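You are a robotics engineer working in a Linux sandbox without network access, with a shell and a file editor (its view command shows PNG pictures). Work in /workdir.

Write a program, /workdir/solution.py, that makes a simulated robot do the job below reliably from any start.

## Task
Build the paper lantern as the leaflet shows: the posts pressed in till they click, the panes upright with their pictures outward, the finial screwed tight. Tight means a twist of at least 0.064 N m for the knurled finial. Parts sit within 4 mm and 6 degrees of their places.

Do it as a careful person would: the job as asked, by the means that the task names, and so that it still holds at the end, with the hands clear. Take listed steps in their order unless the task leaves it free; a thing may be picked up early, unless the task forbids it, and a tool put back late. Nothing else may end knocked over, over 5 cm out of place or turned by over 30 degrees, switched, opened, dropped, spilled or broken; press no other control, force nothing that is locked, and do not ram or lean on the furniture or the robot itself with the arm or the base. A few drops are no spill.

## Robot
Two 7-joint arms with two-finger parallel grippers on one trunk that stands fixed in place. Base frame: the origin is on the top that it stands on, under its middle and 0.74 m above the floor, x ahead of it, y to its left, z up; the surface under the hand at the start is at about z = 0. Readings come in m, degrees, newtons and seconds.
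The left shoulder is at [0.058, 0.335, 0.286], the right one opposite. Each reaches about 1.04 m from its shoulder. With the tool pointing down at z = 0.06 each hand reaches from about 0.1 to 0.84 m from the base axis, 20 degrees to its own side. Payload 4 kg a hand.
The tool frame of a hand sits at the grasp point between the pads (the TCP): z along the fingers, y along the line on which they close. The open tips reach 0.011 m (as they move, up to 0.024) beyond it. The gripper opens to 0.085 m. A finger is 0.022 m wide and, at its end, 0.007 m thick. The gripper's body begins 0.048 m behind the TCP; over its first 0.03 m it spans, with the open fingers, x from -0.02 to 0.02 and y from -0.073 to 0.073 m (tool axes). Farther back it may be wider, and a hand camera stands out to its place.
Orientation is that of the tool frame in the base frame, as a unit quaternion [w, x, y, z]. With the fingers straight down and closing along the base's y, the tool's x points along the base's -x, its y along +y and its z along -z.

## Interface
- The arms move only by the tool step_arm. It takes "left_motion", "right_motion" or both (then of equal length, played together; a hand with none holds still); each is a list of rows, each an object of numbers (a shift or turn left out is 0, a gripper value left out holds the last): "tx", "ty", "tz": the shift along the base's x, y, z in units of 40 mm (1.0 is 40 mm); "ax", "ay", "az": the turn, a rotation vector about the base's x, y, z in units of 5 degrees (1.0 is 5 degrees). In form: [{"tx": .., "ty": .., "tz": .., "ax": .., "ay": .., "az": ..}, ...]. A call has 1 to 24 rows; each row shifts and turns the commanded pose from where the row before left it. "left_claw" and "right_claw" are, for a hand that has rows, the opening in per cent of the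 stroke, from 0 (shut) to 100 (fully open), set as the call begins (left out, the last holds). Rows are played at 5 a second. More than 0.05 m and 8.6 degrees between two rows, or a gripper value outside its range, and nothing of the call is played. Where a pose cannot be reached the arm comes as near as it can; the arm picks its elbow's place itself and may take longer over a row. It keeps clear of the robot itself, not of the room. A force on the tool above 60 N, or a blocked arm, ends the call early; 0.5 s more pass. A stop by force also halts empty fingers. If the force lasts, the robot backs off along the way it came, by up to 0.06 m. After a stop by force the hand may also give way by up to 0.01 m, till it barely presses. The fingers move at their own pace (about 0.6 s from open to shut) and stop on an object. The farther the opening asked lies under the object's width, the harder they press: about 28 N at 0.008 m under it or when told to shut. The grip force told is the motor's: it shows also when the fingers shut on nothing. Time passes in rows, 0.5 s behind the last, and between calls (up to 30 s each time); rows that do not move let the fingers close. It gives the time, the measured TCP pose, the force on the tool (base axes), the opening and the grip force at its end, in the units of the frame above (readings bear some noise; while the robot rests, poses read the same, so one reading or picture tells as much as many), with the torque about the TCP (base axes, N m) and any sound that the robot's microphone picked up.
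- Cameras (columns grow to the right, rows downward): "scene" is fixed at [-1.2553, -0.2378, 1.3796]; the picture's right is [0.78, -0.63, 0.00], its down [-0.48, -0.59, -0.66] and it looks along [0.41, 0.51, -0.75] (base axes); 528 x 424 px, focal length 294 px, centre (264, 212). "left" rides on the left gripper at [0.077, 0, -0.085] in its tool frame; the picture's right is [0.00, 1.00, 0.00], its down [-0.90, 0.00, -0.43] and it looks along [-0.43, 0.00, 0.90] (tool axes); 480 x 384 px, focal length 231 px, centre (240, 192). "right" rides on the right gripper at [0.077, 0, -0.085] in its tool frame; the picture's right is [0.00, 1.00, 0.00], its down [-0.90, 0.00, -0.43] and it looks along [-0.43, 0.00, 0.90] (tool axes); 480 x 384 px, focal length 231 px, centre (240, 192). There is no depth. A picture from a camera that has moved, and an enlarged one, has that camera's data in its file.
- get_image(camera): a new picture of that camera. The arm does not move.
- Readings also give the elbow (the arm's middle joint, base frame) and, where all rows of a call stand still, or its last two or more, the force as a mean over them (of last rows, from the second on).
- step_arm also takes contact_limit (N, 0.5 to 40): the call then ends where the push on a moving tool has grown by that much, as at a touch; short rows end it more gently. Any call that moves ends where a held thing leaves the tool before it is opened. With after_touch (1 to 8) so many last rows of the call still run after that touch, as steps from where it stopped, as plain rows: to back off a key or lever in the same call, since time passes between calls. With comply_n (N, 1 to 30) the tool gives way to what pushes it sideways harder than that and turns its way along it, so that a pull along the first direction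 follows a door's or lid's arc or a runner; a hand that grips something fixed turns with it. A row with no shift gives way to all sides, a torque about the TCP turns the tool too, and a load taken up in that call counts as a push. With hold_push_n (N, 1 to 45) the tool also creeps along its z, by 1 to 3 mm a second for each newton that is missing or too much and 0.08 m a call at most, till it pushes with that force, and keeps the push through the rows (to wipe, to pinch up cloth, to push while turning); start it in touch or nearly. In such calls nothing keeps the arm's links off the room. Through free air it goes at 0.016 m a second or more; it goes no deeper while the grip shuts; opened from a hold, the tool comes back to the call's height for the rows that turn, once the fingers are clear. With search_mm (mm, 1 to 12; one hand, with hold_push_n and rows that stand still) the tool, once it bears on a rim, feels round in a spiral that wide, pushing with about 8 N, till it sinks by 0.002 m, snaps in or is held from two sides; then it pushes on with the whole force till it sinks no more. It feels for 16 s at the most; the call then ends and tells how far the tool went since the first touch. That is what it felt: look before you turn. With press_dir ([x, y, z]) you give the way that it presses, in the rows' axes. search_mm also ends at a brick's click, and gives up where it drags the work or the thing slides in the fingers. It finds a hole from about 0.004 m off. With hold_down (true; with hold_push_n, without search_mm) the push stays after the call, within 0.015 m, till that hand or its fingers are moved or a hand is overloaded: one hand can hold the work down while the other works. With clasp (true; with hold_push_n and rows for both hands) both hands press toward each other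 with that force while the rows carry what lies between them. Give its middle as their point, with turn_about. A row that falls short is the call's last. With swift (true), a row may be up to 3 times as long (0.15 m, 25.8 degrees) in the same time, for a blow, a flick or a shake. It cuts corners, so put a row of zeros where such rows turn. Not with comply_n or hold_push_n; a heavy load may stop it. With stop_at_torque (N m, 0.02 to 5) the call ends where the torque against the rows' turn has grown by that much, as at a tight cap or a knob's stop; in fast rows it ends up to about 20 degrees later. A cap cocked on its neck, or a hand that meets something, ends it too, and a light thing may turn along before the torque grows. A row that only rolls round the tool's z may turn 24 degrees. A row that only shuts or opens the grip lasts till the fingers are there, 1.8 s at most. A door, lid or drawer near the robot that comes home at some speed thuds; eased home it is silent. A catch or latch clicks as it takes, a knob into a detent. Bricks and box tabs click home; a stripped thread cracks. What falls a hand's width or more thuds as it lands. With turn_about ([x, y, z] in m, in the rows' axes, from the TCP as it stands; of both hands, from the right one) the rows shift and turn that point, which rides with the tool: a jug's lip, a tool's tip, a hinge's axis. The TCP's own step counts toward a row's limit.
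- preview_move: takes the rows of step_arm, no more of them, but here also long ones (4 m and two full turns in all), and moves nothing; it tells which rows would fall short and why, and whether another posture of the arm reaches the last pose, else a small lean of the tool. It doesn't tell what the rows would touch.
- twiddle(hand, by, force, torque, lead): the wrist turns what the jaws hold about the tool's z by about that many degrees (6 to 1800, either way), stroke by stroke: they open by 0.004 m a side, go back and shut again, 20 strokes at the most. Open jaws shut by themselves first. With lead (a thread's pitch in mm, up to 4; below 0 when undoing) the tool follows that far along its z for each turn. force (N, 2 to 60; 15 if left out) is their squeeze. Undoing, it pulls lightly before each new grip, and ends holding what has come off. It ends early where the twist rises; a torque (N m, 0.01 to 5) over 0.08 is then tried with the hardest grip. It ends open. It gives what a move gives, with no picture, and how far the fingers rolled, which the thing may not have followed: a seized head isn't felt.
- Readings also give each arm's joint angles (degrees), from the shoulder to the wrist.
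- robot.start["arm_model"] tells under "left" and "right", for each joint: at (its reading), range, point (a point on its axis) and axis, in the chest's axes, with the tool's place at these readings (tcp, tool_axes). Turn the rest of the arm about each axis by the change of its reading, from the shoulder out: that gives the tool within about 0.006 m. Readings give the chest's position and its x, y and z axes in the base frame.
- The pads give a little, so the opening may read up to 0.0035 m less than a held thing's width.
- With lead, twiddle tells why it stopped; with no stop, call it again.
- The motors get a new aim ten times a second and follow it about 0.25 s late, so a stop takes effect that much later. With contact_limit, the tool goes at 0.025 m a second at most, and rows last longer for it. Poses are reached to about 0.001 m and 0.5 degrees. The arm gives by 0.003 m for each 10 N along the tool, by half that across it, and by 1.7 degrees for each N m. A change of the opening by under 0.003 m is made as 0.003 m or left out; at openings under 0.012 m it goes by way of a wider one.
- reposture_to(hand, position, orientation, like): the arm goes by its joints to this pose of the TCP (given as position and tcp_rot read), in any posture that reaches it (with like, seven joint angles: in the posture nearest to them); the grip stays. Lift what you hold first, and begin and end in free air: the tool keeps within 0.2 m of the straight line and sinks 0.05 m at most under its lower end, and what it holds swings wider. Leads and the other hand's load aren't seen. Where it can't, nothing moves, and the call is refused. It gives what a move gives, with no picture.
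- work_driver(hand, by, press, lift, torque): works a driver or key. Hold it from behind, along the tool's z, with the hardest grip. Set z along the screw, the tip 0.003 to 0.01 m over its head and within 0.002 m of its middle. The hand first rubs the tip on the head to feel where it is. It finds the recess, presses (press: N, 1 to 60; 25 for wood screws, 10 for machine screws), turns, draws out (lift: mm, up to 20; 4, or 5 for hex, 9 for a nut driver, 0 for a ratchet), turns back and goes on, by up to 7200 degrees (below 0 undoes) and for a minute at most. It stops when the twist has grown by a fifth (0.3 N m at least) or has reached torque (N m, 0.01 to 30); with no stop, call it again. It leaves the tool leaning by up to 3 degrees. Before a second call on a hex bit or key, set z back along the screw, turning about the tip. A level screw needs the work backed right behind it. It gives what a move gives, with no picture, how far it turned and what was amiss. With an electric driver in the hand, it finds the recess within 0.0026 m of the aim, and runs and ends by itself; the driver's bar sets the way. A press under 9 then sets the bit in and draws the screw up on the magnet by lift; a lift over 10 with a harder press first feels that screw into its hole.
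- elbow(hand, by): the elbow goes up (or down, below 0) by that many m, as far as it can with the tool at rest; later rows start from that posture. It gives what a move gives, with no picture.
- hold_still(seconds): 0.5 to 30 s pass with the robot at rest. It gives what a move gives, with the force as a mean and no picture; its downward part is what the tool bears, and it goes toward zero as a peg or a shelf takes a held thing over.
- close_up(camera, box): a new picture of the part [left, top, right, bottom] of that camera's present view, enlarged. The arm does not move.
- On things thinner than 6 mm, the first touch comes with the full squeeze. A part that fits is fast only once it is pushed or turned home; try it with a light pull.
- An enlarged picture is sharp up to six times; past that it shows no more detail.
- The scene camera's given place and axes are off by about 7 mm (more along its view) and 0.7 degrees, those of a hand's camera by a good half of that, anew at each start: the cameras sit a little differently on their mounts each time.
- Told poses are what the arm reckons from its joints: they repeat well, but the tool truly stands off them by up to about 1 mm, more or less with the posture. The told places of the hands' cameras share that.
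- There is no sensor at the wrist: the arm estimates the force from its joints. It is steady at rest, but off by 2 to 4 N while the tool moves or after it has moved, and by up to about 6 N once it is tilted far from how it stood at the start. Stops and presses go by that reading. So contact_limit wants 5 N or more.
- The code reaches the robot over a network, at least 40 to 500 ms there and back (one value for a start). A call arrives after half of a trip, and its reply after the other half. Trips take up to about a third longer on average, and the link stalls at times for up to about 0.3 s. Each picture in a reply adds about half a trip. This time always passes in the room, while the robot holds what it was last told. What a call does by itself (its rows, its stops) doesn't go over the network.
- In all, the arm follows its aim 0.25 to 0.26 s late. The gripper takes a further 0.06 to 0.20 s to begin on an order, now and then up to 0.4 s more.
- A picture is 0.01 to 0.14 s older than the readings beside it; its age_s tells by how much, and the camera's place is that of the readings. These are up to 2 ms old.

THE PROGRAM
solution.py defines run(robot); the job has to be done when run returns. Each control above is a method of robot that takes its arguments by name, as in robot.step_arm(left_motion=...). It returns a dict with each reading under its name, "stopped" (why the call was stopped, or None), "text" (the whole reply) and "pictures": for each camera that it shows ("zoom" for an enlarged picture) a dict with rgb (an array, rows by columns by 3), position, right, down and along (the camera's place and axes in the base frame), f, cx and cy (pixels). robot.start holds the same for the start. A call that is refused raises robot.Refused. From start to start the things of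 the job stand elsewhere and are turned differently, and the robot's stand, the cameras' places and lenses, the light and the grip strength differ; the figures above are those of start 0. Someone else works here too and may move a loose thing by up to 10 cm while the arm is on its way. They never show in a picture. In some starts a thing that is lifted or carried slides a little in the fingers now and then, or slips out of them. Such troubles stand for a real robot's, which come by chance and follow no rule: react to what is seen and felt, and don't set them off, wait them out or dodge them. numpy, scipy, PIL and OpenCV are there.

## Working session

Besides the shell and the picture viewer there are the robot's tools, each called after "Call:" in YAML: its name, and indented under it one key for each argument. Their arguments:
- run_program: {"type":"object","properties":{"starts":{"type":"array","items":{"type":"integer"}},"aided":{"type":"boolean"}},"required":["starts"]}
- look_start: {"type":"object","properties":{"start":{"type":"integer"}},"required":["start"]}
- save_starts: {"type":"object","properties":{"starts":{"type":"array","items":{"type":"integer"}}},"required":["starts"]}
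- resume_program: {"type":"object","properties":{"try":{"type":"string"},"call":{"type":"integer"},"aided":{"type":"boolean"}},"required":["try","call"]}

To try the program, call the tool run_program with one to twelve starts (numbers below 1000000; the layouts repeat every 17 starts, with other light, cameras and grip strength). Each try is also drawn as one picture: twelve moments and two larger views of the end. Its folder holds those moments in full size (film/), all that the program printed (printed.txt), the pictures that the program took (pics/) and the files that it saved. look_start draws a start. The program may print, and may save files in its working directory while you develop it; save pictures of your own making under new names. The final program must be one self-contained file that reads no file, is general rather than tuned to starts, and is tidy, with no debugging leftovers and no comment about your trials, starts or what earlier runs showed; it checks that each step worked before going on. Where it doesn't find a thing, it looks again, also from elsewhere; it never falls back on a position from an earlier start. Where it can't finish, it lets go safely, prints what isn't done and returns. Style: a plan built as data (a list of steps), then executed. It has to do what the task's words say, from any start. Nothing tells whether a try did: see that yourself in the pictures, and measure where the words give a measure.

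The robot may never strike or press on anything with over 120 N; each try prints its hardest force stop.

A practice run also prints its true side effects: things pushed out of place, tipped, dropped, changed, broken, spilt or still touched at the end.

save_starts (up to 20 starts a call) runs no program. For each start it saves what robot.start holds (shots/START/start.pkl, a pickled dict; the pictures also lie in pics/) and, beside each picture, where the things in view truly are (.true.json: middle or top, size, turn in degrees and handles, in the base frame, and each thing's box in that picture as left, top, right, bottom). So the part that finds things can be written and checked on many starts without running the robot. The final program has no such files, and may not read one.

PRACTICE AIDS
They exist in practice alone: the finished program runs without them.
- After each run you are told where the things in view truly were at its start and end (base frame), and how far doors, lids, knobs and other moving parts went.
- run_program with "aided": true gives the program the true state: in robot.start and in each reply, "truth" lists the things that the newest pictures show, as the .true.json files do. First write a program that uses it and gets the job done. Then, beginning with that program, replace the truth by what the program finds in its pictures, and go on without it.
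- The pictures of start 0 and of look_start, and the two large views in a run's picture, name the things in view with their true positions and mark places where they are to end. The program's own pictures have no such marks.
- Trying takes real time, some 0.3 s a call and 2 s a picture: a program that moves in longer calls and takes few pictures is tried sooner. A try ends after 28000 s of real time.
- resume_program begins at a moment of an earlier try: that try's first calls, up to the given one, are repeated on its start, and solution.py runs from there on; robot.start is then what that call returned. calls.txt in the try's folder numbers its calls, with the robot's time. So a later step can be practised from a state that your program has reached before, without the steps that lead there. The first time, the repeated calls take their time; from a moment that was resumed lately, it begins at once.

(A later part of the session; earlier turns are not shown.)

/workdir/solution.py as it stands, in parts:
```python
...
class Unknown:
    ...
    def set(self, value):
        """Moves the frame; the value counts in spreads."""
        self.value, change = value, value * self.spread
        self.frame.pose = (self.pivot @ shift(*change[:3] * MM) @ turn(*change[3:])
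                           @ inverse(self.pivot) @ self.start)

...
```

```bash
cd /workdir && wc src/*.py; head -c 29000 src/50_job.py
```

```text
   151    548   4191 src/00_head.py
   334   1982  14972 src/10_shapes.py
   529   3303  27666 src/20_sight.py
   350   1872  16583 src/30_hand.py
   515   2990  26233 src/40_scene.py
   832   4250  39091 src/50_job.py
  2711  14945 128736 total
# ---------------------------------------------------------------- the job

HOVER = 0.07
RELEASE = 0.014
PANE_ENTRY = 107 * MM
SEAT_TOLERANCE = (3 * MM, 4.5)
TIGHT = 0.1


class Job(Workplace):
    """Takes the parts and fits them to the lantern."""

    def __init__(self, robot):
        super().__init__(robot)
        self.clicked, self.used = set(), collections.Counter()

    # ------------------------------------------------------------ taking a part

    def unease(self, hand, pose):
        """The price of a tool pose for the arm; infinite where it cannot be reached."""
        tilt = angle_between(pose[:3, 2], -UP)
        if tilt > 92 or (strain := max(hand.strain(pose), hand.strain(raised(pose, 0.1)))) > 0.92:
            return math.inf
        reach, _, roll, _ = hand.posture(pose)
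        slant = (tilt / 90 + (tilt / 60) ** 2) * (1 + max(0.34 - reach, 0.0) / 0.04)
        return strain + slant + ((reach - 0.43) / 0.3) ** 2 + (roll / 400) ** 2

    def crowding(self, poses, openings, obstacles):
        """The price of tool poses for their nearness to obstacles; infinite where they touch."""
        least = math.inf
        for pose, opening in itertools.product(poses, openings):
            anywhere, body = clearance(pose, opening, obstacles)
            if anywhere < 0:
                return math.inf
            least = min(least, body)
        return max(0.0, 1.0 - least / 0.015)

    def bystanders(self, hand, part):
        """All that a hand has to keep off while it works with a part."""
        return self.known(part) + self.rig.stand + [self.terrain, self.rig.other(hand).parked]

    def taking_price(self, hand, part, grasp):
        pose, others = grasp.on(part), self.bystanders(hand, part)
        coming = [pose @ shift(z=-back) for back in (0, 0.03, HOVER)]
        giver = part.holder.body() if part.holder else []
        snug = grasp.width + 5 * MM
        return max(self.crowding(coming, (snug, grasp.open_width), others + [part] + giver),
                   self.crowding([raised(pose, 0.04), raised(pose, 0.1)], [snug], others))

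    def putting_price(self, hand, part, grasp, place):
        poses = [raised(place @ grasp.pose, height) for height in (0, 0.03, 0.07, 0.12)]
        others = self.bystanders(hand, part) + [fixed(part.name, part.solids, place)]
        return self.crowding(poses, (grasp.width + 5 * MM, grasp.width + RELEASE), others)

    def grasp_plans(self, part, grasps, places):
        """Hands, grasps and places for taking a part and putting it there, the easiest first.

        The costly checks for room are made only for the plans that get to the head of the queue.
        """
        queue, serial = [], itertools.count()

        def offer(price, *plan):
            if price < math.inf:
                heapq.heappush(queue, (price, next(serial), plan))

        for hand, grasp in itertools.product(self.free_hands(), grasps):
            skew = 0.0 if part.holder else 6 * (part.world @ grasp.pose)[2, 1] ** 2
            offer(grasp.price + self.unease(hand, grasp.on(part)) + skew, hand, grasp, None, False)
        while queue:
            price, _, (hand, grasp, place, checked) = heapq.heappop(queue)
            if checked:
                yield hand, grasp, place
            elif place is not None:
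                price += self.putting_price(hand, part, grasp, place)
                offer(price, hand, grasp, place, True)
            else:
                price += self.taking_price(hand, part, grasp)
                for place in places if price < math.inf else ():
                    effort = self.unease(hand, place @ grasp.pose) + gap(part.world, place)[1] / 900
                    offer(price + effort, hand, grasp, place, False)

    def hover_over(self, part, grasps, places):
        """Brings a hand over a part by the easiest plan that its arm can see through."""
        tries = collections.Counter()
        for hand, grasp, place in self.grasp_plans(part, grasps, places):
            kind = hand, grasp.pose[:3, :3].tobytes()
            tries[kind] += 1
            if tries[kind] > 3:
                continue
            if len(tries) > 10:
                break
            if not part.holder:
                self.park(self.rig.other(hand))
            taking, putting = grasp.on(part), place @ grasp.pose
            lifted, over = raised(taking, 0.08), raised(putting, 0.08)
            onward = [taking, lifted, *hand.detours(lifted, over)[0], over, putting, over]
            if self.travel(hand, taking @ shift(z=-HOVER), grasp.open_width, onward):
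                return hand, grasp, place
        raise NoGrasp(f"no hand can take the {part.name} where it is")

    def refind(self, part):
        """Looks for a part again: first on the lantern or in the rack that it belongs to."""
        if part.holder:
            raise Trouble(f"the {part.name} is not seen where the other hand holds it")
        if part.carrier is self.base:
            self.find_lantern()
            if self.seen_in_place(part, self.close_views(part)):
                return
        for parts, rack, slots in self.racks():
            if part in parts:
                self.read_rack(parts, rack, slots)
                if part.carrier is rack:
                    return
        part.forget()
        self.locate(part)

    def recheck(self, hand, part):
        """How far the hand's camera finds a part from where it was thought to be."""
        expected = part.pose
        view = hand.look(part.extent, 1.15 + 0.015 / part.radius)
        if self.refine(part, [view], self.looseness(part), 10 * MM) < GOOD_FIT:
            part.pose = expected
            return math.inf
        return gap(expected, part.pose)[0]

    def approach(self, part, grasps, places):
        """Brings the open fingers around a part; gives the hand, the grasp and the place."""
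        if part.pose is None:
            self.refind(part)
        for _ in range(5):
            hand, grasp, place = self.hover_over(part, grasps, places())
            miss = self.recheck(hand, part)
            if miss < 8 * MM:
                goal = grasp.on(part)
                hand.move(goal @ shift(z=-0.045), step=0.02)
                if hand.feel(goal, step=5 * MM, force=9.0):
                    miss = math.inf
                else:
                    hand.home_in(goal, [0, 0, 0.01], 0.8 * MM)
                    miss = self.recheck(hand, part)
                if miss < 5 * MM:
                    return hand, grasp, place
                hand.move(goal @ shift(z=-HOVER), step=0.02)
            if miss == math.inf:
                self.refind(part)
        raise Trouble(f"the fingers do not get around the {part.name}")

    def take(self, part, grasps, places):
        """Takes a part from where it rests, or from the other hand.

        Gives the place, of those that are alike, that suits the grasp.
        """
        hand, grasp, place = self.approach(part, grasps, places)
        if grasp.plunge:
            hand.feel(hand.aim @ shift(z=grasp.plunge), step=2 * MM, force=5.0)
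        hand.set_opening(grasp.clasp)
        if not hand.holds(grasp):
            self.back_off(hand, grasp)
            if not part.holder:
                part.forget()
            raise Trouble(f"the fingers missed the {part.name}")
        giver, passing = part.holder, part.grasp
        part.pose, part.carrier, hand.held = inverse(grasp.pose), hand, part
        part.grasp, part.askew, part.presumed = grasp, False, False
        if giver:
            giver.held = None
            self.back_off(giver, passing)
            self.park(giver)
        else:
            self.draw_out(hand)
        return place

    def back_off(self, hand, grasp):
        hand.set_opening(grasp.open_width)
        hand.move(hand.aim @ shift(z=-HOVER), step=0.02)

    def draw_out(self, hand):
        """Slowly lifts the held part clear of all things; one that leans is set straight."""
        part = hand.held
        pose, dots = hand.aim @ part.pose, part.solids[0].dots(0.012)
        if pose[2, 2] > 0.99:
            pose = moved(pose, spin=np.degrees(np.cross(pose[:3, 2], UP)))
        lift, others = 0.03, self.known(hand)
        while lift < 0.13 and room(apply(raised(pose, lift), dots), others).min() < 5 * MM:
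            lift += 0.01
        way = [raised(pose, height) @ part.grasp.pose for height in (4 * MM, lift)]
        if hand.can_follow(way + [raised(way[-1], 0.05)]):
            hand.move(*way, step=0.01)
        else:
            self.rise(hand, lift, 0.01)

    # ------------------------------------------------------------ getting a better hold

    def awkwardness(self, hand, part, tool, opening):
        """The price of a tool pose at a part on the table, for the arm and for want of room."""
        price, others = self.unease(hand, tool), self.bystanders(hand, part)
        if price < math.inf:
            price += self.crowding([raised(tool, 4 * MM)], [opening], others)
        return price

    def standing_places(self, part):
        return [shift(*spot) @ turn(z=angle) for spot in self.free_spots(part) for angle in ROUND]

    def other_places(self, part):
        return [spot for spot in self.standing_places(part) if gap(spot, part.world)[0] > 0.06]

    def lying_places(self, part):
        """Poses for a part on the free table from which a slanted hand takes it most easily."""
        rest = part.resting(90)
        tools = [rest @ grasp.pose for grasp in part.grasps]
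        tools = [tool for tool in tools if angle_between(tool[:3, 2], -np.array([1, 0, 1])) < 5]

        def price(spot):
            return max(min(self.awkwardness(hand, part, shift(*roll) @ spot @ tool, STROKE)
                           for hand in self.rig.hands for tool in tools)
                       for roll in itertools.product((-0.015, 0.015), repeat=2))

        spots = sorted(self.other_places(part), key=price)
        sides = [[spot for spot in spots if spot[1, 3] * side > 0][:4] for side in (1, -1)]
        return [spot @ rest for spot in itertools.chain(*sides) if price(spot) < math.inf]

    def set_down(self, hand, place):
        self.must_travel(hand, raised(place, 0.04) @ inverse(hand.held.pose))
        self.lower(hand, raised(place, -1.5 * MM), force=10.0)
        self.let_go(hand, place, None)

    def put_away(self, hand):
        """Sets the held part down on a free spot of the table."""
        part = hand.held
        rests = [part.resting(tilt) for tilt in (0, 90, -90)]
        places = [spot @ rest for spot in self.standing_places(part) for rest in rests]

        def price(place):
            return self.awkwardness(hand, part, place @ inverse(part.pose), hand.opening)

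        if min(map(price, places), default=math.inf) == math.inf:
            raise Trouble(f"there is no free spot for the {part.name}")
        self.set_down(hand, min(places, key=price))

    def put_straight_down(self, hand):
        hand.resync()
        hand.feel(raised(hand.aim, -hand.held.extent[:, 2].min()), step=5 * MM)
        self.let_go(hand, hand.held.world, None)

    def move_aside(self, part, grasps, places):
        """Takes a part to one of some places on the table, and finds it there."""
        place = self.take(part, grasps, places)
        self.set_down(part.holder, place)
        if not self.inspect(part):
            self.locate(part)

    def stand_aside(self, part):
        self.move_aside(part, part.grasps, lambda: self.standing_places(part))

    def lay_aside(self, part):
        self.move_aside(part, part.grasps, lambda: self.lying_places(part))

    def fish_out(self, part):
        """Takes a small part out of a tight corner, by any hold, and puts it down as it is."""
        def places():
            return [spot @ part.grounded(part.world) for spot in self.other_places(part)]

        self.move_aside(part, part.rough_grasps(), places)

    def slides(self, part):
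        """Level shifts that meet no obstacle and give a lying part more room, the best first."""
        things = self.known(part) + self.rig.stand
        others = things + [self.terrain]
        dots = apply(raised(part.world, 2 * MM), part.solids[0].dots(0.01))
        least = min(room(dots, others).min(), 0.0) - 2.5 * MM

        def price(offset):
            flat = (dots + offset) * [1, 1, 0]
            low = min(thing.distance(flat + 0.01 * UP).min() for thing in things)
            high = room(np.array([(part.middle + offset) * [1, 1, 0] + 0.1 * UP]), others)[0]
            cramp = max(0.03 - low, 0) / 0.015 + max(0.1 - high, 0) / 0.02
            return cramp + np.linalg.norm(offset) / 0.1

        found = []
        for angle in range(0, 360, 15):
            for length in np.arange(1, 16) * 0.01:
                offset = apply(turn(z=angle), [length, 0, 0])
                if room(dots + offset, others).min() < least or (part.middle + offset)[0] < 0.12:
                    break
                if price(offset) < price(0 * offset) - 0.3:
                    found.append((price(offset), offset))
        return [offset for _, offset in sorted(found, key=lambda pair: pair[0])]

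    def pressing_poses(self, part):
        """Hands and tool poses for pressing on a lying part with shut fingers, the best first."""
        sky, dots, found = part.middle + UP, gripper_dots(0)[0], []
        asides = np.array([(0, 0, 0), (0, 0, 1), (0, 0, -1), (0, 1, 0), (0, -1, 0)])
        asides = asides * 0.6 * (part.corners.max(0) - part.centre)
        rays = apply(part.world, part.centre + asides) - sky
        for aside, depth, ray in zip(asides, part.entry(sky, rays), rays):
            if depth == math.inf:
                continue
            for heading, lean, side in itertools.product(ROUND, (0, 20, 40), (-20, 0, 20)):
                attitude = pointing_down(heading, -lean) @ turn(x=side)
                tips = apply(attitude, dots)
                lowest = tips[tips[:, 2] < tips[:, 2].min() + MM].mean(axis=0)
                tool = shift(*sky + depth * ray - lowest) @ attitude
                found += [(self.unease(hand, tool) + np.linalg.norm(aside) / 0.04, hand, tool)
                          for hand in self.rig.hands]
        for price, hand, tool in sorted(found, key=lambda entry: entry[0]):
            poses, others = [raised(tool, MM), raised(tool, 0.05)], self.bystanders(hand, part)
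            if price < math.inf and self.crowding(poses, [0.0], others) < 1:
                yield hand, tool

    def drag_plans(self, part):
        """Hands, tool poses and shifts for sliding a lying part into the open."""
        starts = list(itertools.islice(self.pressing_poses(part), 40))
        drop = part.extent[:, 2].min() * UP
        for offset, (hand, tool) in itertools.product(self.slides(part)[:30], starts):
            way = [moved(tool, share * (offset - drop)) for share in (0.25, 0.5, 0.75, 1)]
            others = self.bystanders(hand, part)
            if (self.unease(hand, way[-1]) < math.inf
                    and all(clearance(pose, 0.0, others)[1] > 0 for pose in way)):
                yield hand, tool, offset

    def drag_clear(self, part):
        """Slides a part that lies too close to other things, under the shut fingers."""
        for hand, tool, offset in itertools.islice(self.drag_plans(part), 0, 40, 5):
            self.park(self.rig.other(hand))
            if self.travel(hand, raised(tool, 0.05), 0.0, [tool, moved(tool, offset)]):
                hand.move(raised(tool, 0.012), step=0.02)
                hand.feel(raised(tool, -5 * MM), step=2 * MM, force=5.0)
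                hand.press(7)
                hand.press(7, hand.rows([moved(hand.aim, offset)], 4 * MM))
                hand.move(raised(hand.aim, 0.06), step=0.015)
                part.pose = moved(part.pose, offset)
                self.locate(part)
                return
        raise NoGrasp(f"the {part.name} cannot be slid clear")

    def present(self, hand):
        """Holds a part between the arms: its top toward the other hand, or else its picture."""
        part, taker = hand.held, self.rig.other(hand)
        others, sight = self.bystanders(hand, part), unit(np.array([0.0, taker.side, 0.7]))
        wanted = [grasp.pose for grasp in part.steep_grasps if not grasp.price]
        points = np.array(list(itertools.product((0.3, 0.42), (-0.1, 0.0, 0.1), (0.22, 0.28))))
        attitudes = [turn(z=taker.side * heading) @ turn(y=180 - tilt) @ turn(z=roll)
                     for heading in (45, 90) for tilt in (0, 45, 70, 90) for roll in ROUND]

        def price(tool):
            place, effort = tool @ part.pose, self.unease(hand, tool)
            if effort < math.inf and part.doubtful:
                return effort + 20 * max(0.0, 0.6 + place[:3, 0] @ sight)
            return effort + min(self.unease(taker, place @ pose) for pose in wanted)

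        self.park(taker)
        tools = [shift(*point - apply(attitude @ part.pose, part.centre)) @ attitude
                 for point in points[room(points, others) > part.radius] for attitude in attitudes]
        for tool in sorted(tools, key=price)[:20]:
            back = tool @ shift(z=-HOVER)
            roomy = self.crowding([raised(tool, -0.02), back], [STROKE], others) < 1
            if roomy and self.travel(hand, tool, onward=[back]):
                return
        raise Trouble(f"the {part.name} cannot be held out")

    def hold_out(self, part):
        """Holds a part out for the other hand, and measures it there."""
        hand = part.holder
        for _ in range(4):
            self.present(hand)
            views = [hand.look(part.extent, 1.3)] + self.watch(hand, part.extent, [(0, hand.side)])
            self.park(self.rig.other(hand))
            trial = functools.partial(self.refine, part, views, (3, 3, 3, 4, 4, 4), 12 * MM)
            if best_outcome([part, *views], slid(part.pose), trial) < GOOD_FIT:
                raise Trouble(f"the {part.name} is not seen clearly in the fingers")
            if not part.doubtful:
                return
            self.read_picture(part, views)
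            hold = inverse(part.pose)
            part.grasp = min(part.passing, key=lambda grasp: np.dot(gap(grasp.pose, hold), (1, MM)))
            if part.ready:
                return
        raise Trouble(f"the picture on the {part.name} cannot be made out")

    def hand_round(self, part):
        """Takes a part by any hold that serves, so that the other hand can take a better one."""
        self.take(part, part.passing, lambda: [raised(part.world, 0.1)])
        self.hold_out(part)

    # ------------------------------------------------------------ lining it up

    def framework(self):
        """The base and the posts that stand in it."""
        return [self.base] + [post for post in self.posts if post.carrier is self.base]

    def anchor(self):
        """The frame that the next part is fitted to, and the things that show where it is."""
        if self.roof.carrier is self.base:
            return self.roof, [self.roof]
        return self.base, self.framework()

    def find_lantern(self):
        """Finds the lantern after it has been moved."""
        before = self.base.pose
        self.locate(self.base)
        alike = [self.base.pose @ turn(z=angle) for angle in SQUARE]
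        self.base.pose = min(alike, key=lambda pose: gap(before, pose)[1])

    def watch(self, hand, points, directions):
        """The other hand's view of some points, best in one of some directions."""
        observer = self.rig.other(hand)

        def worth(vantage):
            seen, heading, pose = vantage
            facing = max(math.cos(math.radians(heading - azimuth(way))) for way in directions)
            return seen + 0.6 * facing + 0.3 * (gap(observer.pose, pose)[0] < 0.02)

        vantages = self.vantages(observer, points, (0.38, 0.46), (-30, -15), [hand.held])
        for _, _, pose in sorted(vantages, key=worth, reverse=True)[:5]:
            if gap(observer.pose, pose)[0] < 0.02 or self.travel(observer, pose, STROKE):
                return [observer.look(points, 1.2)]
        return []

    def surroundings(self, part, place):
        """The points that a picture of a part over its place should hold."""
        seat = apply(self.base.world @ place, part.corners)
        level = max(seat[:, 2].min(), min(seat[:, 2].max(), part.extent[:, 2].min() - 0.015))
        halves = np.abs(part.corners[:, :2]).max(0) / MM + 22
        rim = apply(self.base.world @ place, block(*halves, 1).corners)
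        return np.vstack([part.extent, rim * [1, 1, 0] + level * UP])

    def measure(self, hand, views):
        """Fits the held part and the lantern to the views, of which the first is the hand's own.

        The part may have slid up or down in the fingers, so the fit starts from several heights.
        """
        part, (anchor, marks) = hand.held, self.anchor()
        taken, pivot = inverse(part.grasp.pose), shift(*anchor.middle)
        rough = Unknown(self.base, (2, 2, 0, 0, 0, 0.7), pivot)
        fit(views[:1], marks, [rough], self.known(), 8 * MM)

        def trial():
            slide = gap(part.pose, taken)[0]
            unknowns = [Unknown(self.base, (2, 2, 0.5, 0.1, 0.1, 0.7), pivot, roam=0)]
            unknowns += [Unknown(view, (1, 1, 1, 0.1, 0.1, 0.1), roam=2) for view in views[1:]]
            unknowns += [Unknown(part, (3, 0.5, 3, 0.4, 3, 0.5), np.eye(4), roam=1.3)]
            support = fit(views, [part, *marks], unknowns, self.known(), 12 * MM)
            lantern = max(support[mark] for mark in marks)
            return support[part] - 2 * slide, min(support[part], lantern)

        starts = [inverse(hand.pose) @ raised(hand.pose @ taken, slide * MM)
                  for slide in (0, -8, 8, -16, -24)]
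        return best_outcome([part, self.base, *views], starts, trial)[1]

    def line_up(self, hand, place, entry):
        """Brings the held part over its place, which it enters at a height, and measures both."""
        part = hand.held

        def above(height):
            return raised(self.base.world @ place, height) @ inverse(part.pose)

        top = max(thing.extent[:, 2].max() for thing in [self.base, *self.load(self.base)])
        high = max(top - place[2, 3], entry) + 0.035
        for _ in range(4):
            self.must_travel(hand, above(high))
            anchor, marks = self.anchor()
            view = hand.look(np.vstack([anchor.extent, part.extent]))
            unknown = Unknown(self.base, (3, 3, 0, 0, 0, 1.5))
            if max(fit([view], marks, [unknown], self.known(), 10 * MM).values()) > GOOD_FIT:
                break
            unknown.set(np.zeros(6))
            self.find_lantern()
        for _ in range(3):
            if hand.feel(above(entry + 0.015), step=5 * MM, force=8.0):
                hand.move(raised(hand.aim, 0.012), step=5 * MM)
            hand.play([STILL])
            points, across = self.surroundings(part, place), hand.pose[:3, 1]
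            views = [hand.look(points)] + self.watch(hand, points, [across, -across])
            if self.measure(hand, views) < GOOD_FIT:
                raise Trouble(f"the {part.name} and its place are not seen clearly")
            distance, angle = gap(hand.pose, above(entry + 0.015))
            if distance < 5 * MM and angle < 3:
                return

    def steer(self, hand, goal, tolerance):
        """Moves the held part's foot exactly to a pose."""
        hand.resync()
        tool = goal @ inverse(hand.held.pose)
        hand.move(tool, step=5 * MM)
        hand.home_in(tool, hand.held.pose[:3, 3], tolerance)

    def lower(self, hand, *goals, step=3 * MM, force=6.0):
        """Leads the held part through poses until it touches something."""
        tools = [goal @ inverse(hand.held.pose) for goal in goals]
        return hand.feel(*tools, step=step, force=force)

    def height_over(self, part, seat):
        return part.world[2, 3] - seat[2, 3]

    # ------------------------------------------------------------ seating it

    def seat_post(self, hand, seat):
        part, clicks = hand.held, self.rig.clicks
        self.steer(hand, raised(seat, 14.5 * MM), 0.5 * MM)
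        self.lower(hand, raised(seat, -1 * MM))
        for force, options in ((8, {}), (12, {"search_mm": 3})):
            if self.rig.clicks == clicks and self.height_over(part, seat) > 8 * MM:
                hand.press(force, **options)
        if self.rig.clicks == clicks:
            if self.height_over(part, seat) > 7 * MM:
                raise Trouble("the post does not find its socket")
            hand.press(20, [STILL] * 8)
        if self.rig.clicks > clicks:
            self.clicked.add(part)

    def push_home(self, post):
        """Presses on a post's top with the shut fingers, for more force than a grip can pass on."""
        top = apply(post.world, [0, 0, post.corners[:, 2].max()])
        hand, clicks = self.hands_by_distance(top)[0], self.rig.clicks
        goal = moved(plumb(hand.pose), top + tip_reach(0.0) * UP - hand.pose[:3, 3])
        self.must_travel(hand, raised(goal, 0.04))
        hand.move(raised(goal, 0.015), step=0.02, opening=0.0)
        hand.feel(raised(goal, -2 * MM))
        for force in (30, 38, 45):
            if self.rig.clicks == clicks:
                hand.press(force, [STILL] * 8)
        if self.rig.clicks > clicks:
            self.clicked.add(post)
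        hand.move(raised(goal, 0.05), step=0.02)

    def seat_plainly(self, hand, seat, entry):
        """Sets a part down into or onto its seat."""
        part = hand.held
        self.steer(hand, raised(seat, entry + 3 * MM), 0.6 * MM)
        self.lower(hand, raised(seat, -2 * MM), step=2 * MM, force=5.0)
        if self.height_over(part, seat) > 0.5 * entry:
            hand.press(6)
        if self.height_over(part, seat) > 0.6 * entry:
            raise Trouble(f"the {part.name} rests on the rim of its seat")

    def seat_pane(self, hand, seat):
        """Dips one corner of the pane into its groove, leans it in there, and lowers the rest.

        Where a corner lands on a post, it begins again a little to either side.
        """
        part = hand.held
        corner = shift(y=part.corners[:, 1].max())
        slant = corner @ turn(x=-4) @ inverse(corner)
        for aside in (0.0, -1.5, 1.5):
            aim = seat @ shift(y=aside * MM)
            start, *way = [aim @ shift(y=y * MM, z=z * MM) @ slant
                           for y, z in ((-2.2, 110), (-2.2, 101.5), (0.8, 101.5), (0.6, 95))]
            self.steer(hand, start, 0.5 * MM)
            if not self.lower(hand, *way, raised(aim, 85 * MM), step=2 * MM, force=7.0):
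                self.lower(hand, raised(aim, -2 * MM), step=5 * MM, force=8.0)
            if self.height_over(part, seat) < 90 * MM:
                break
        if 2 * MM < self.height_over(part, seat) < 90 * MM:
            hand.press(8, [STILL] * 10)
        if self.height_over(part, seat) > 0.025:
            raise Trouble(f"the {part.name} sticks in the grooves")

    def seat_finial(self, hand, seat):
        """Feels the top of the stud with the finial's rim, then finds where it sinks below that."""
        def height(x, y):
            goal = moved(seat, (turn(z=azimuth(hand.pose[:3, 1])) @ [y, x, 0, 0])[:3] * MM)
            if self.height_over(hand.held, goal) < 5 * MM:
                hand.move(raised(hand.aim, 4 * MM), step=2 * MM)
            self.steer(hand, raised(goal, 7 * MM), 0.4 * MM)
            self.lower(hand, raised(goal, -4 * MM), step=2 * MM, force=5.0)
            hand.press(6, [STILL] * 6)
            return hand.pose[2, 3]

        stud, spots = height(0, 7), ((0, 0), (2, 0), (-2, 0), (0, 2), (0, -2))
        if not any(height(*spot) < stud - 1.5 * MM for spot in spots):
            raise Trouble("the finial does not go onto its stud")

    def let_go(self, hand, seat, carrier):
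        """Leaves the held part on the lantern or the table and draws the fingers clear of it."""
        part, hand.held = hand.held, None
        part.pose, part.carrier = seat, None
        part.attach(carrier)
        hand.set_opening(part.grasp.width + RELEASE)
        hand.resync()
        lowest = apply(hand.pose, gripper_dots(round(hand.opening / MM))[0])[:, 2].min()
        hand.move(raised(hand.aim, max(part.extent[:, 2].max() + 0.03 - lowest, 0.05)), step=0.015)

    def close_views(self, part):
        hand, along = self.nearest_hand(part.middle), part.world[:3, 0] * isinstance(part, Pane)
        return self.tour(hand, [part], (0.3, 0.3), (-25, -10), along=along)

    def seen_in_place(self, part, views):
        """Fits a part on the lantern to the views; tells whether they show it."""
        marks = [mark for mark in self.framework() if mark is not part]
        unknowns = [Unknown(self.base, (1.5, 1.5, 0.5, 0.1, 0.1, 0.7))]
        unknowns += [Unknown(view, (1, 1, 1, 0.1, 0.1, 0.1)) for view in views[1:]]
        unknowns += [Unknown(part, (1.5, 1.5, 2, 1.5
```

```bash
cd /workdir && tail -c +29001 src/50_job.py
```

```text
, 1.5, 0 if part.round else 2))]
        if views and fit(views, [part, *marks], unknowns, self.known(), 8 * MM)[part] > GOOD_FIT:
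            if not isinstance(part, Pane):
                return True
            if self.shows_top(part, views):
                self.read_picture(part, views)
                return True
        for unknown in unknowns:
            unknown.set(np.zeros(6))
        return False

    def confirm(self, part, place):
        """Checks by eye that a part sits in its place; in doubt from two more sides."""
        def sits(views):
            part.pose = place
            if not self.seen_in_place(part, views):
                return None
            distance, angle = gap(part.pose, place)
            return distance < SEAT_TOLERANCE[0] and angle < SEAT_TOLERANCE[1]

        points = np.vstack([part.extent, self.surroundings(part, place)])
        hands = self.hands_by_distance(part.middle)
        if not part.presumed and sits([hand.look(points, 1.25) for hand in hands]):
            return
        verdict = sits(self.close_views(part))
        if verdict is None:
            self.find_lantern()
            verdict = sits(self.close_views(part))
        if verdict is None:
            part.forget()
            raise Trouble(f"the {part.name} is not seen in its place")
        if not verdict:
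            part.attach(None)
            raise Trouble(f"the {part.name} does not sit right")

    def transfer(self, part, places, entry, seat):
        """Takes a part to one of some places on the lantern, seats it there and lets go of it."""
        def targets():
            return [] if part.doubtful else [self.base.world @ place for place in places]

        def price(target):
            return (self.unease(part.holder, target @ inverse(part.pose))
                    + self.putting_price(part.holder, part, part.grasp, target)
                    + gap(target, part.world)[1] / 200)

        target = min(targets(), key=price) if part.ready else None
        if target is None or price(target) == math.inf:
            target = self.take(part, part.grasps, targets)
        hand, place = part.holder, inverse(self.base.world) @ target
        self.line_up(hand, place, entry)
        seat(hand, self.base.world @ place)
        self.let_go(hand, self.base.world @ place, self.base)

    def regroove(self, pane):
        """Stands a pane in any free grooves, either way round, to take it anew from there."""
        free = [place for place in PANE_PLACES.values()
                if all(gap(place, part.pose)[0] > 0.02 for part in self.load(self.base))]
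        free += [place @ turn(z=180) for place in free]
        self.transfer(pane, free, PANE_ENTRY, self.seat_pane)
        pane.attach(None)

    def improve(self, part):
        """Brings a part into a better position to be taken, by the simplest means that serves."""
        if part.round:
            last_resorts = sorted([self.fish_out, self.drag_clear], key=self.used.__getitem__)
            means = [self.stand_aside, self.lay_aside, *last_resorts]
        else:
            means = [self.regroove] if isinstance(part, Pane) else []
            means += [self.hand_round if part.passing else self.stand_aside]
            means += [self.drag_clear] if part.carrier is None else []
        for action in means:
            with contextlib.suppress(NoGrasp):
                self.used[action] += 1
                action(part)
                return
        if part.holder:
            self.put_away(part.holder)
        else:
            part.forget()
        raise Trouble(f"no hand gets at the {part.name}")

    def install(self, part, place, entry, seat):
        """Brings a part to its place; by way of another one if no grasp suits both ends."""
        if part.lost_near(self.base.world @ place):
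            # It is looked for by turns right in its place and all around.
            part.presumed = not part.presumed
            if part.presumed:
                part.pose, part.carrier = place, self.base
                return
        angles = [0] if isinstance(part, Pane) else range(0, 360, max(part.period, 30))
        places = [place @ turn(z=angle) for angle in angles]
        if part.holder and not part.ready:
            self.hold_out(part)
        for _ in range(5):
            with contextlib.suppress(NoGrasp):
                self.transfer(part, places, entry, seat)
                return
            self.improve(part)
        raise Trouble(f"no hand can bring the {part.name} to its place")

    def put_in_place(self, part, place, entry, seat=None):
        if part.carrier is not self.base:
            seat = seat or functools.partial(self.seat_plainly, entry=entry)
            self.install(part, place, entry, seat)
        self.confirm(part, place)

    # ------------------------------------------------------------ the steps

    def read_posts(self):
        self.read_rack(*self.racks()[0])

    def read_panes(self):
        self.read_rack(*self.racks()[1])

    def stand_finial_up(self):
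        if self.finial.holder:
            self.put_away(self.finial.holder)
        if self.finial.pose is None or not self.inspect(self.finial):
            self.locate(self.finial)
        for _ in range(5):
            if not self.finial.upright:
                self.improve(self.finial)
        if not self.finial.upright:
            raise Trouble("the finial does not stay standing")

    def fit_post(self, index):
        post = self.posts[index]
        if post.carrier is not self.base:
            self.install(post, SOCKETS[index], 12 * MM, self.seat_post)
        if post not in self.clicked:
            self.confirm(post, SOCKETS[index] @ shift(z=1 * MM))
            self.push_home(post)
        if post not in self.clicked:
            raise Trouble("the post has not clicked")
        post.pose = SOCKETS[index]

    def fit_tea_light(self):
        self.put_in_place(self.tea_light, TEA_LIGHT_PLACE, 6 * MM)

    def fit_pane(self, picture, side):
        self.put_in_place(self.panes[picture], PANE_PLACES[side], PANE_ENTRY, self.seat_pane)

    def fit_roof(self):
        self.put_in_place(self.roof, ROOF_PLACE, 8 * MM)
        # From above, the lantern is now to be told by its roof.
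        self.base.solids.append(placed(self.roof.solids[0], self.roof.pose))
        self.base.paint = self.roof.paint

    def fit_finial(self):
        self.put_in_place(self.finial, self.roof.pose @ FINIAL_LOOSE, 3 * MM, self.seat_finial)

    def tighten_finial(self):
        finial = self.finial
        if finial.carrier is not self.base:
            self.fit_finial()
        hand, _, _ = self.approach(finial, finial.steep_grasps, lambda: [finial.world])
        stops = []
        while len(stops) < 12 and stops[-2:] != [True, True]:
            reply = self.rig.call("twiddle", hand=hand.name, by=60 if any(stops[-1:]) else 360,
                                  lead=1.0, force=15, torque=TIGHT)
            stops.append("torque asked" in str(reply["stopped"]))
        hand.resync()
        hand.move(raised(hand.aim, 0.06), step=0.015)
        self.confirm(finial, self.roof.pose @ FINIAL_HOME)
        if stops[-2:] != [True, True]:
            raise Trouble("the finial does not get tight")

    def stand_clear(self):
        for hand in self.rig.hands:
            self.park(hand)

    def recover(self):
        """After trouble: forgets a part that has slipped out, and lifts the hands into free air."""
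        for hand in self.rig.hands:
            hand.resync()
            if hand.held and not hand.holds(hand.held.grasp):
                hand.held.forget()
                hand.held = None
            other = self.rig.other(hand)
            if other.held and gap(hand.pose, other.pose)[0] < 0.2:
                hand.move(hand.aim @ shift(z=-HOVER), step=0.015)
            lowest = hand.held.extent[:, 2].min() if hand.held else hand.pose[2, 3] - 0.025
            if lowest < 0.16:
                self.rise(hand, 0.16 - lowest)

    def give_up(self):
        """Sets down what the hands hold and takes them away."""
        with contextlib.suppress(Trouble):
            self.recover()
        means = self.put_away, self.put_straight_down
        for hand, action in itertools.product(self.rig.hands, means):
            with contextlib.suppress(Trouble):
                if hand.held:
                    action(hand)
        self.stand_clear()


PLAN = [
    ("finding the parts", Job.take_stock),
    ("calibrating the left camera", Job.calibrate, "left"),
    ("calibrating the right camera", Job.calibrate, "right"),
    ("finding the posts", Job.read_posts),
    ("standing the finial up", Job.stand_finial_up),
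    *((f"pressing in post {index + 1}", Job.fit_post, index) for index in range(4)),
    ("setting in the tea light", Job.fit_tea_light),
    ("finding the panes", Job.read_panes),
    ("sliding in the house pane", Job.fit_pane, "house", "back"),
    ("sliding in the moon pane", Job.fit_pane, "moon", "left"),
    ("sliding in the tree pane", Job.fit_pane, "tree", "right"),
    ("sliding in the star pane", Job.fit_pane, "star", "front"),
    ("putting on the roof", Job.fit_roof),
    ("putting on the finial", Job.fit_finial),
    ("screwing the finial tight", Job.tighten_finial),
    ("standing clear", Job.stand_clear),
]
ATTEMPTS, BUMPS = 10, 3


def carry_out(job, name, action, *arguments):
    """Tries a step until it works; tells whether it did."""
    for attempt in range(ATTEMPTS):
        try:
            if attempt:
                job.recover()
            action(job, *arguments)
            return True
        except Trouble as trouble:
            print(f"{name}: {trouble}")
            if job.rig.bumps >= BUMPS:
                break
    return False


def run(robot):
    job = Job(robot)
    for index, step in enumerate(PLAN):
        if not carry_out(job, *step):
            carry_out(job, "letting go", Job.give_up)
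            print("Not done:", "; ".join(name for name, *_ in PLAN[index:]))
            return
    print("The lantern is built.")
```

```bash
cd /workdir && cat build.sh && ./build.sh final && python3 -m py_compile solution.py && wc solution.py && grep -n -i -E "truth|open\(|pickle|imwrite|\.save|debug|TODO" solution.py; python3 -m pyflakes solution.py 2>&1 | head; python3 - <<'E'
import ast,re
src=open('/workdir/solution.py').read()
t=ast.parse(src)
names=[n.name for n in ast.walk(t) if isinstance(n,(ast.FunctionDef,ast.ClassDef))]
for n in ast.walk(t):
    if isinstance(n,ast.Module):
        for s in n.body:
            if isinstance(s,ast.Assign):
                for tg in s.targets:
                    names+= [e.id for e in ast.walk(tg) if isinstance(e,ast.Name)]
for n in set(names):
    if len(re.findall(r'\b'+n+r'\b',src))<2: print('unused',n)
attrs=set(re.findall(r'self\.(\w+)',src))
for a in attrs:
    if len(re.findall(r'\b'+a+r'\b',src))<2: print('attr once',a)
E
cp solution.py my/final_039.py
```

```text
#!/bin/bash
# build.sh [final]
cd /workdir
if [ "$1" = final ]; then cat src/*.py > solution.py; else cat src/*.py devtail.py $@ > solution.py; fi
python3 -c "import ast;ast.parse(open('solution.py').read())" && (python3 -m pyflakes solution.py 2>/dev/null | head); wc -l solution.py
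2711 solution.py
  2711  14945 128736 solution.py
python3.13: No module named pyflakes
```

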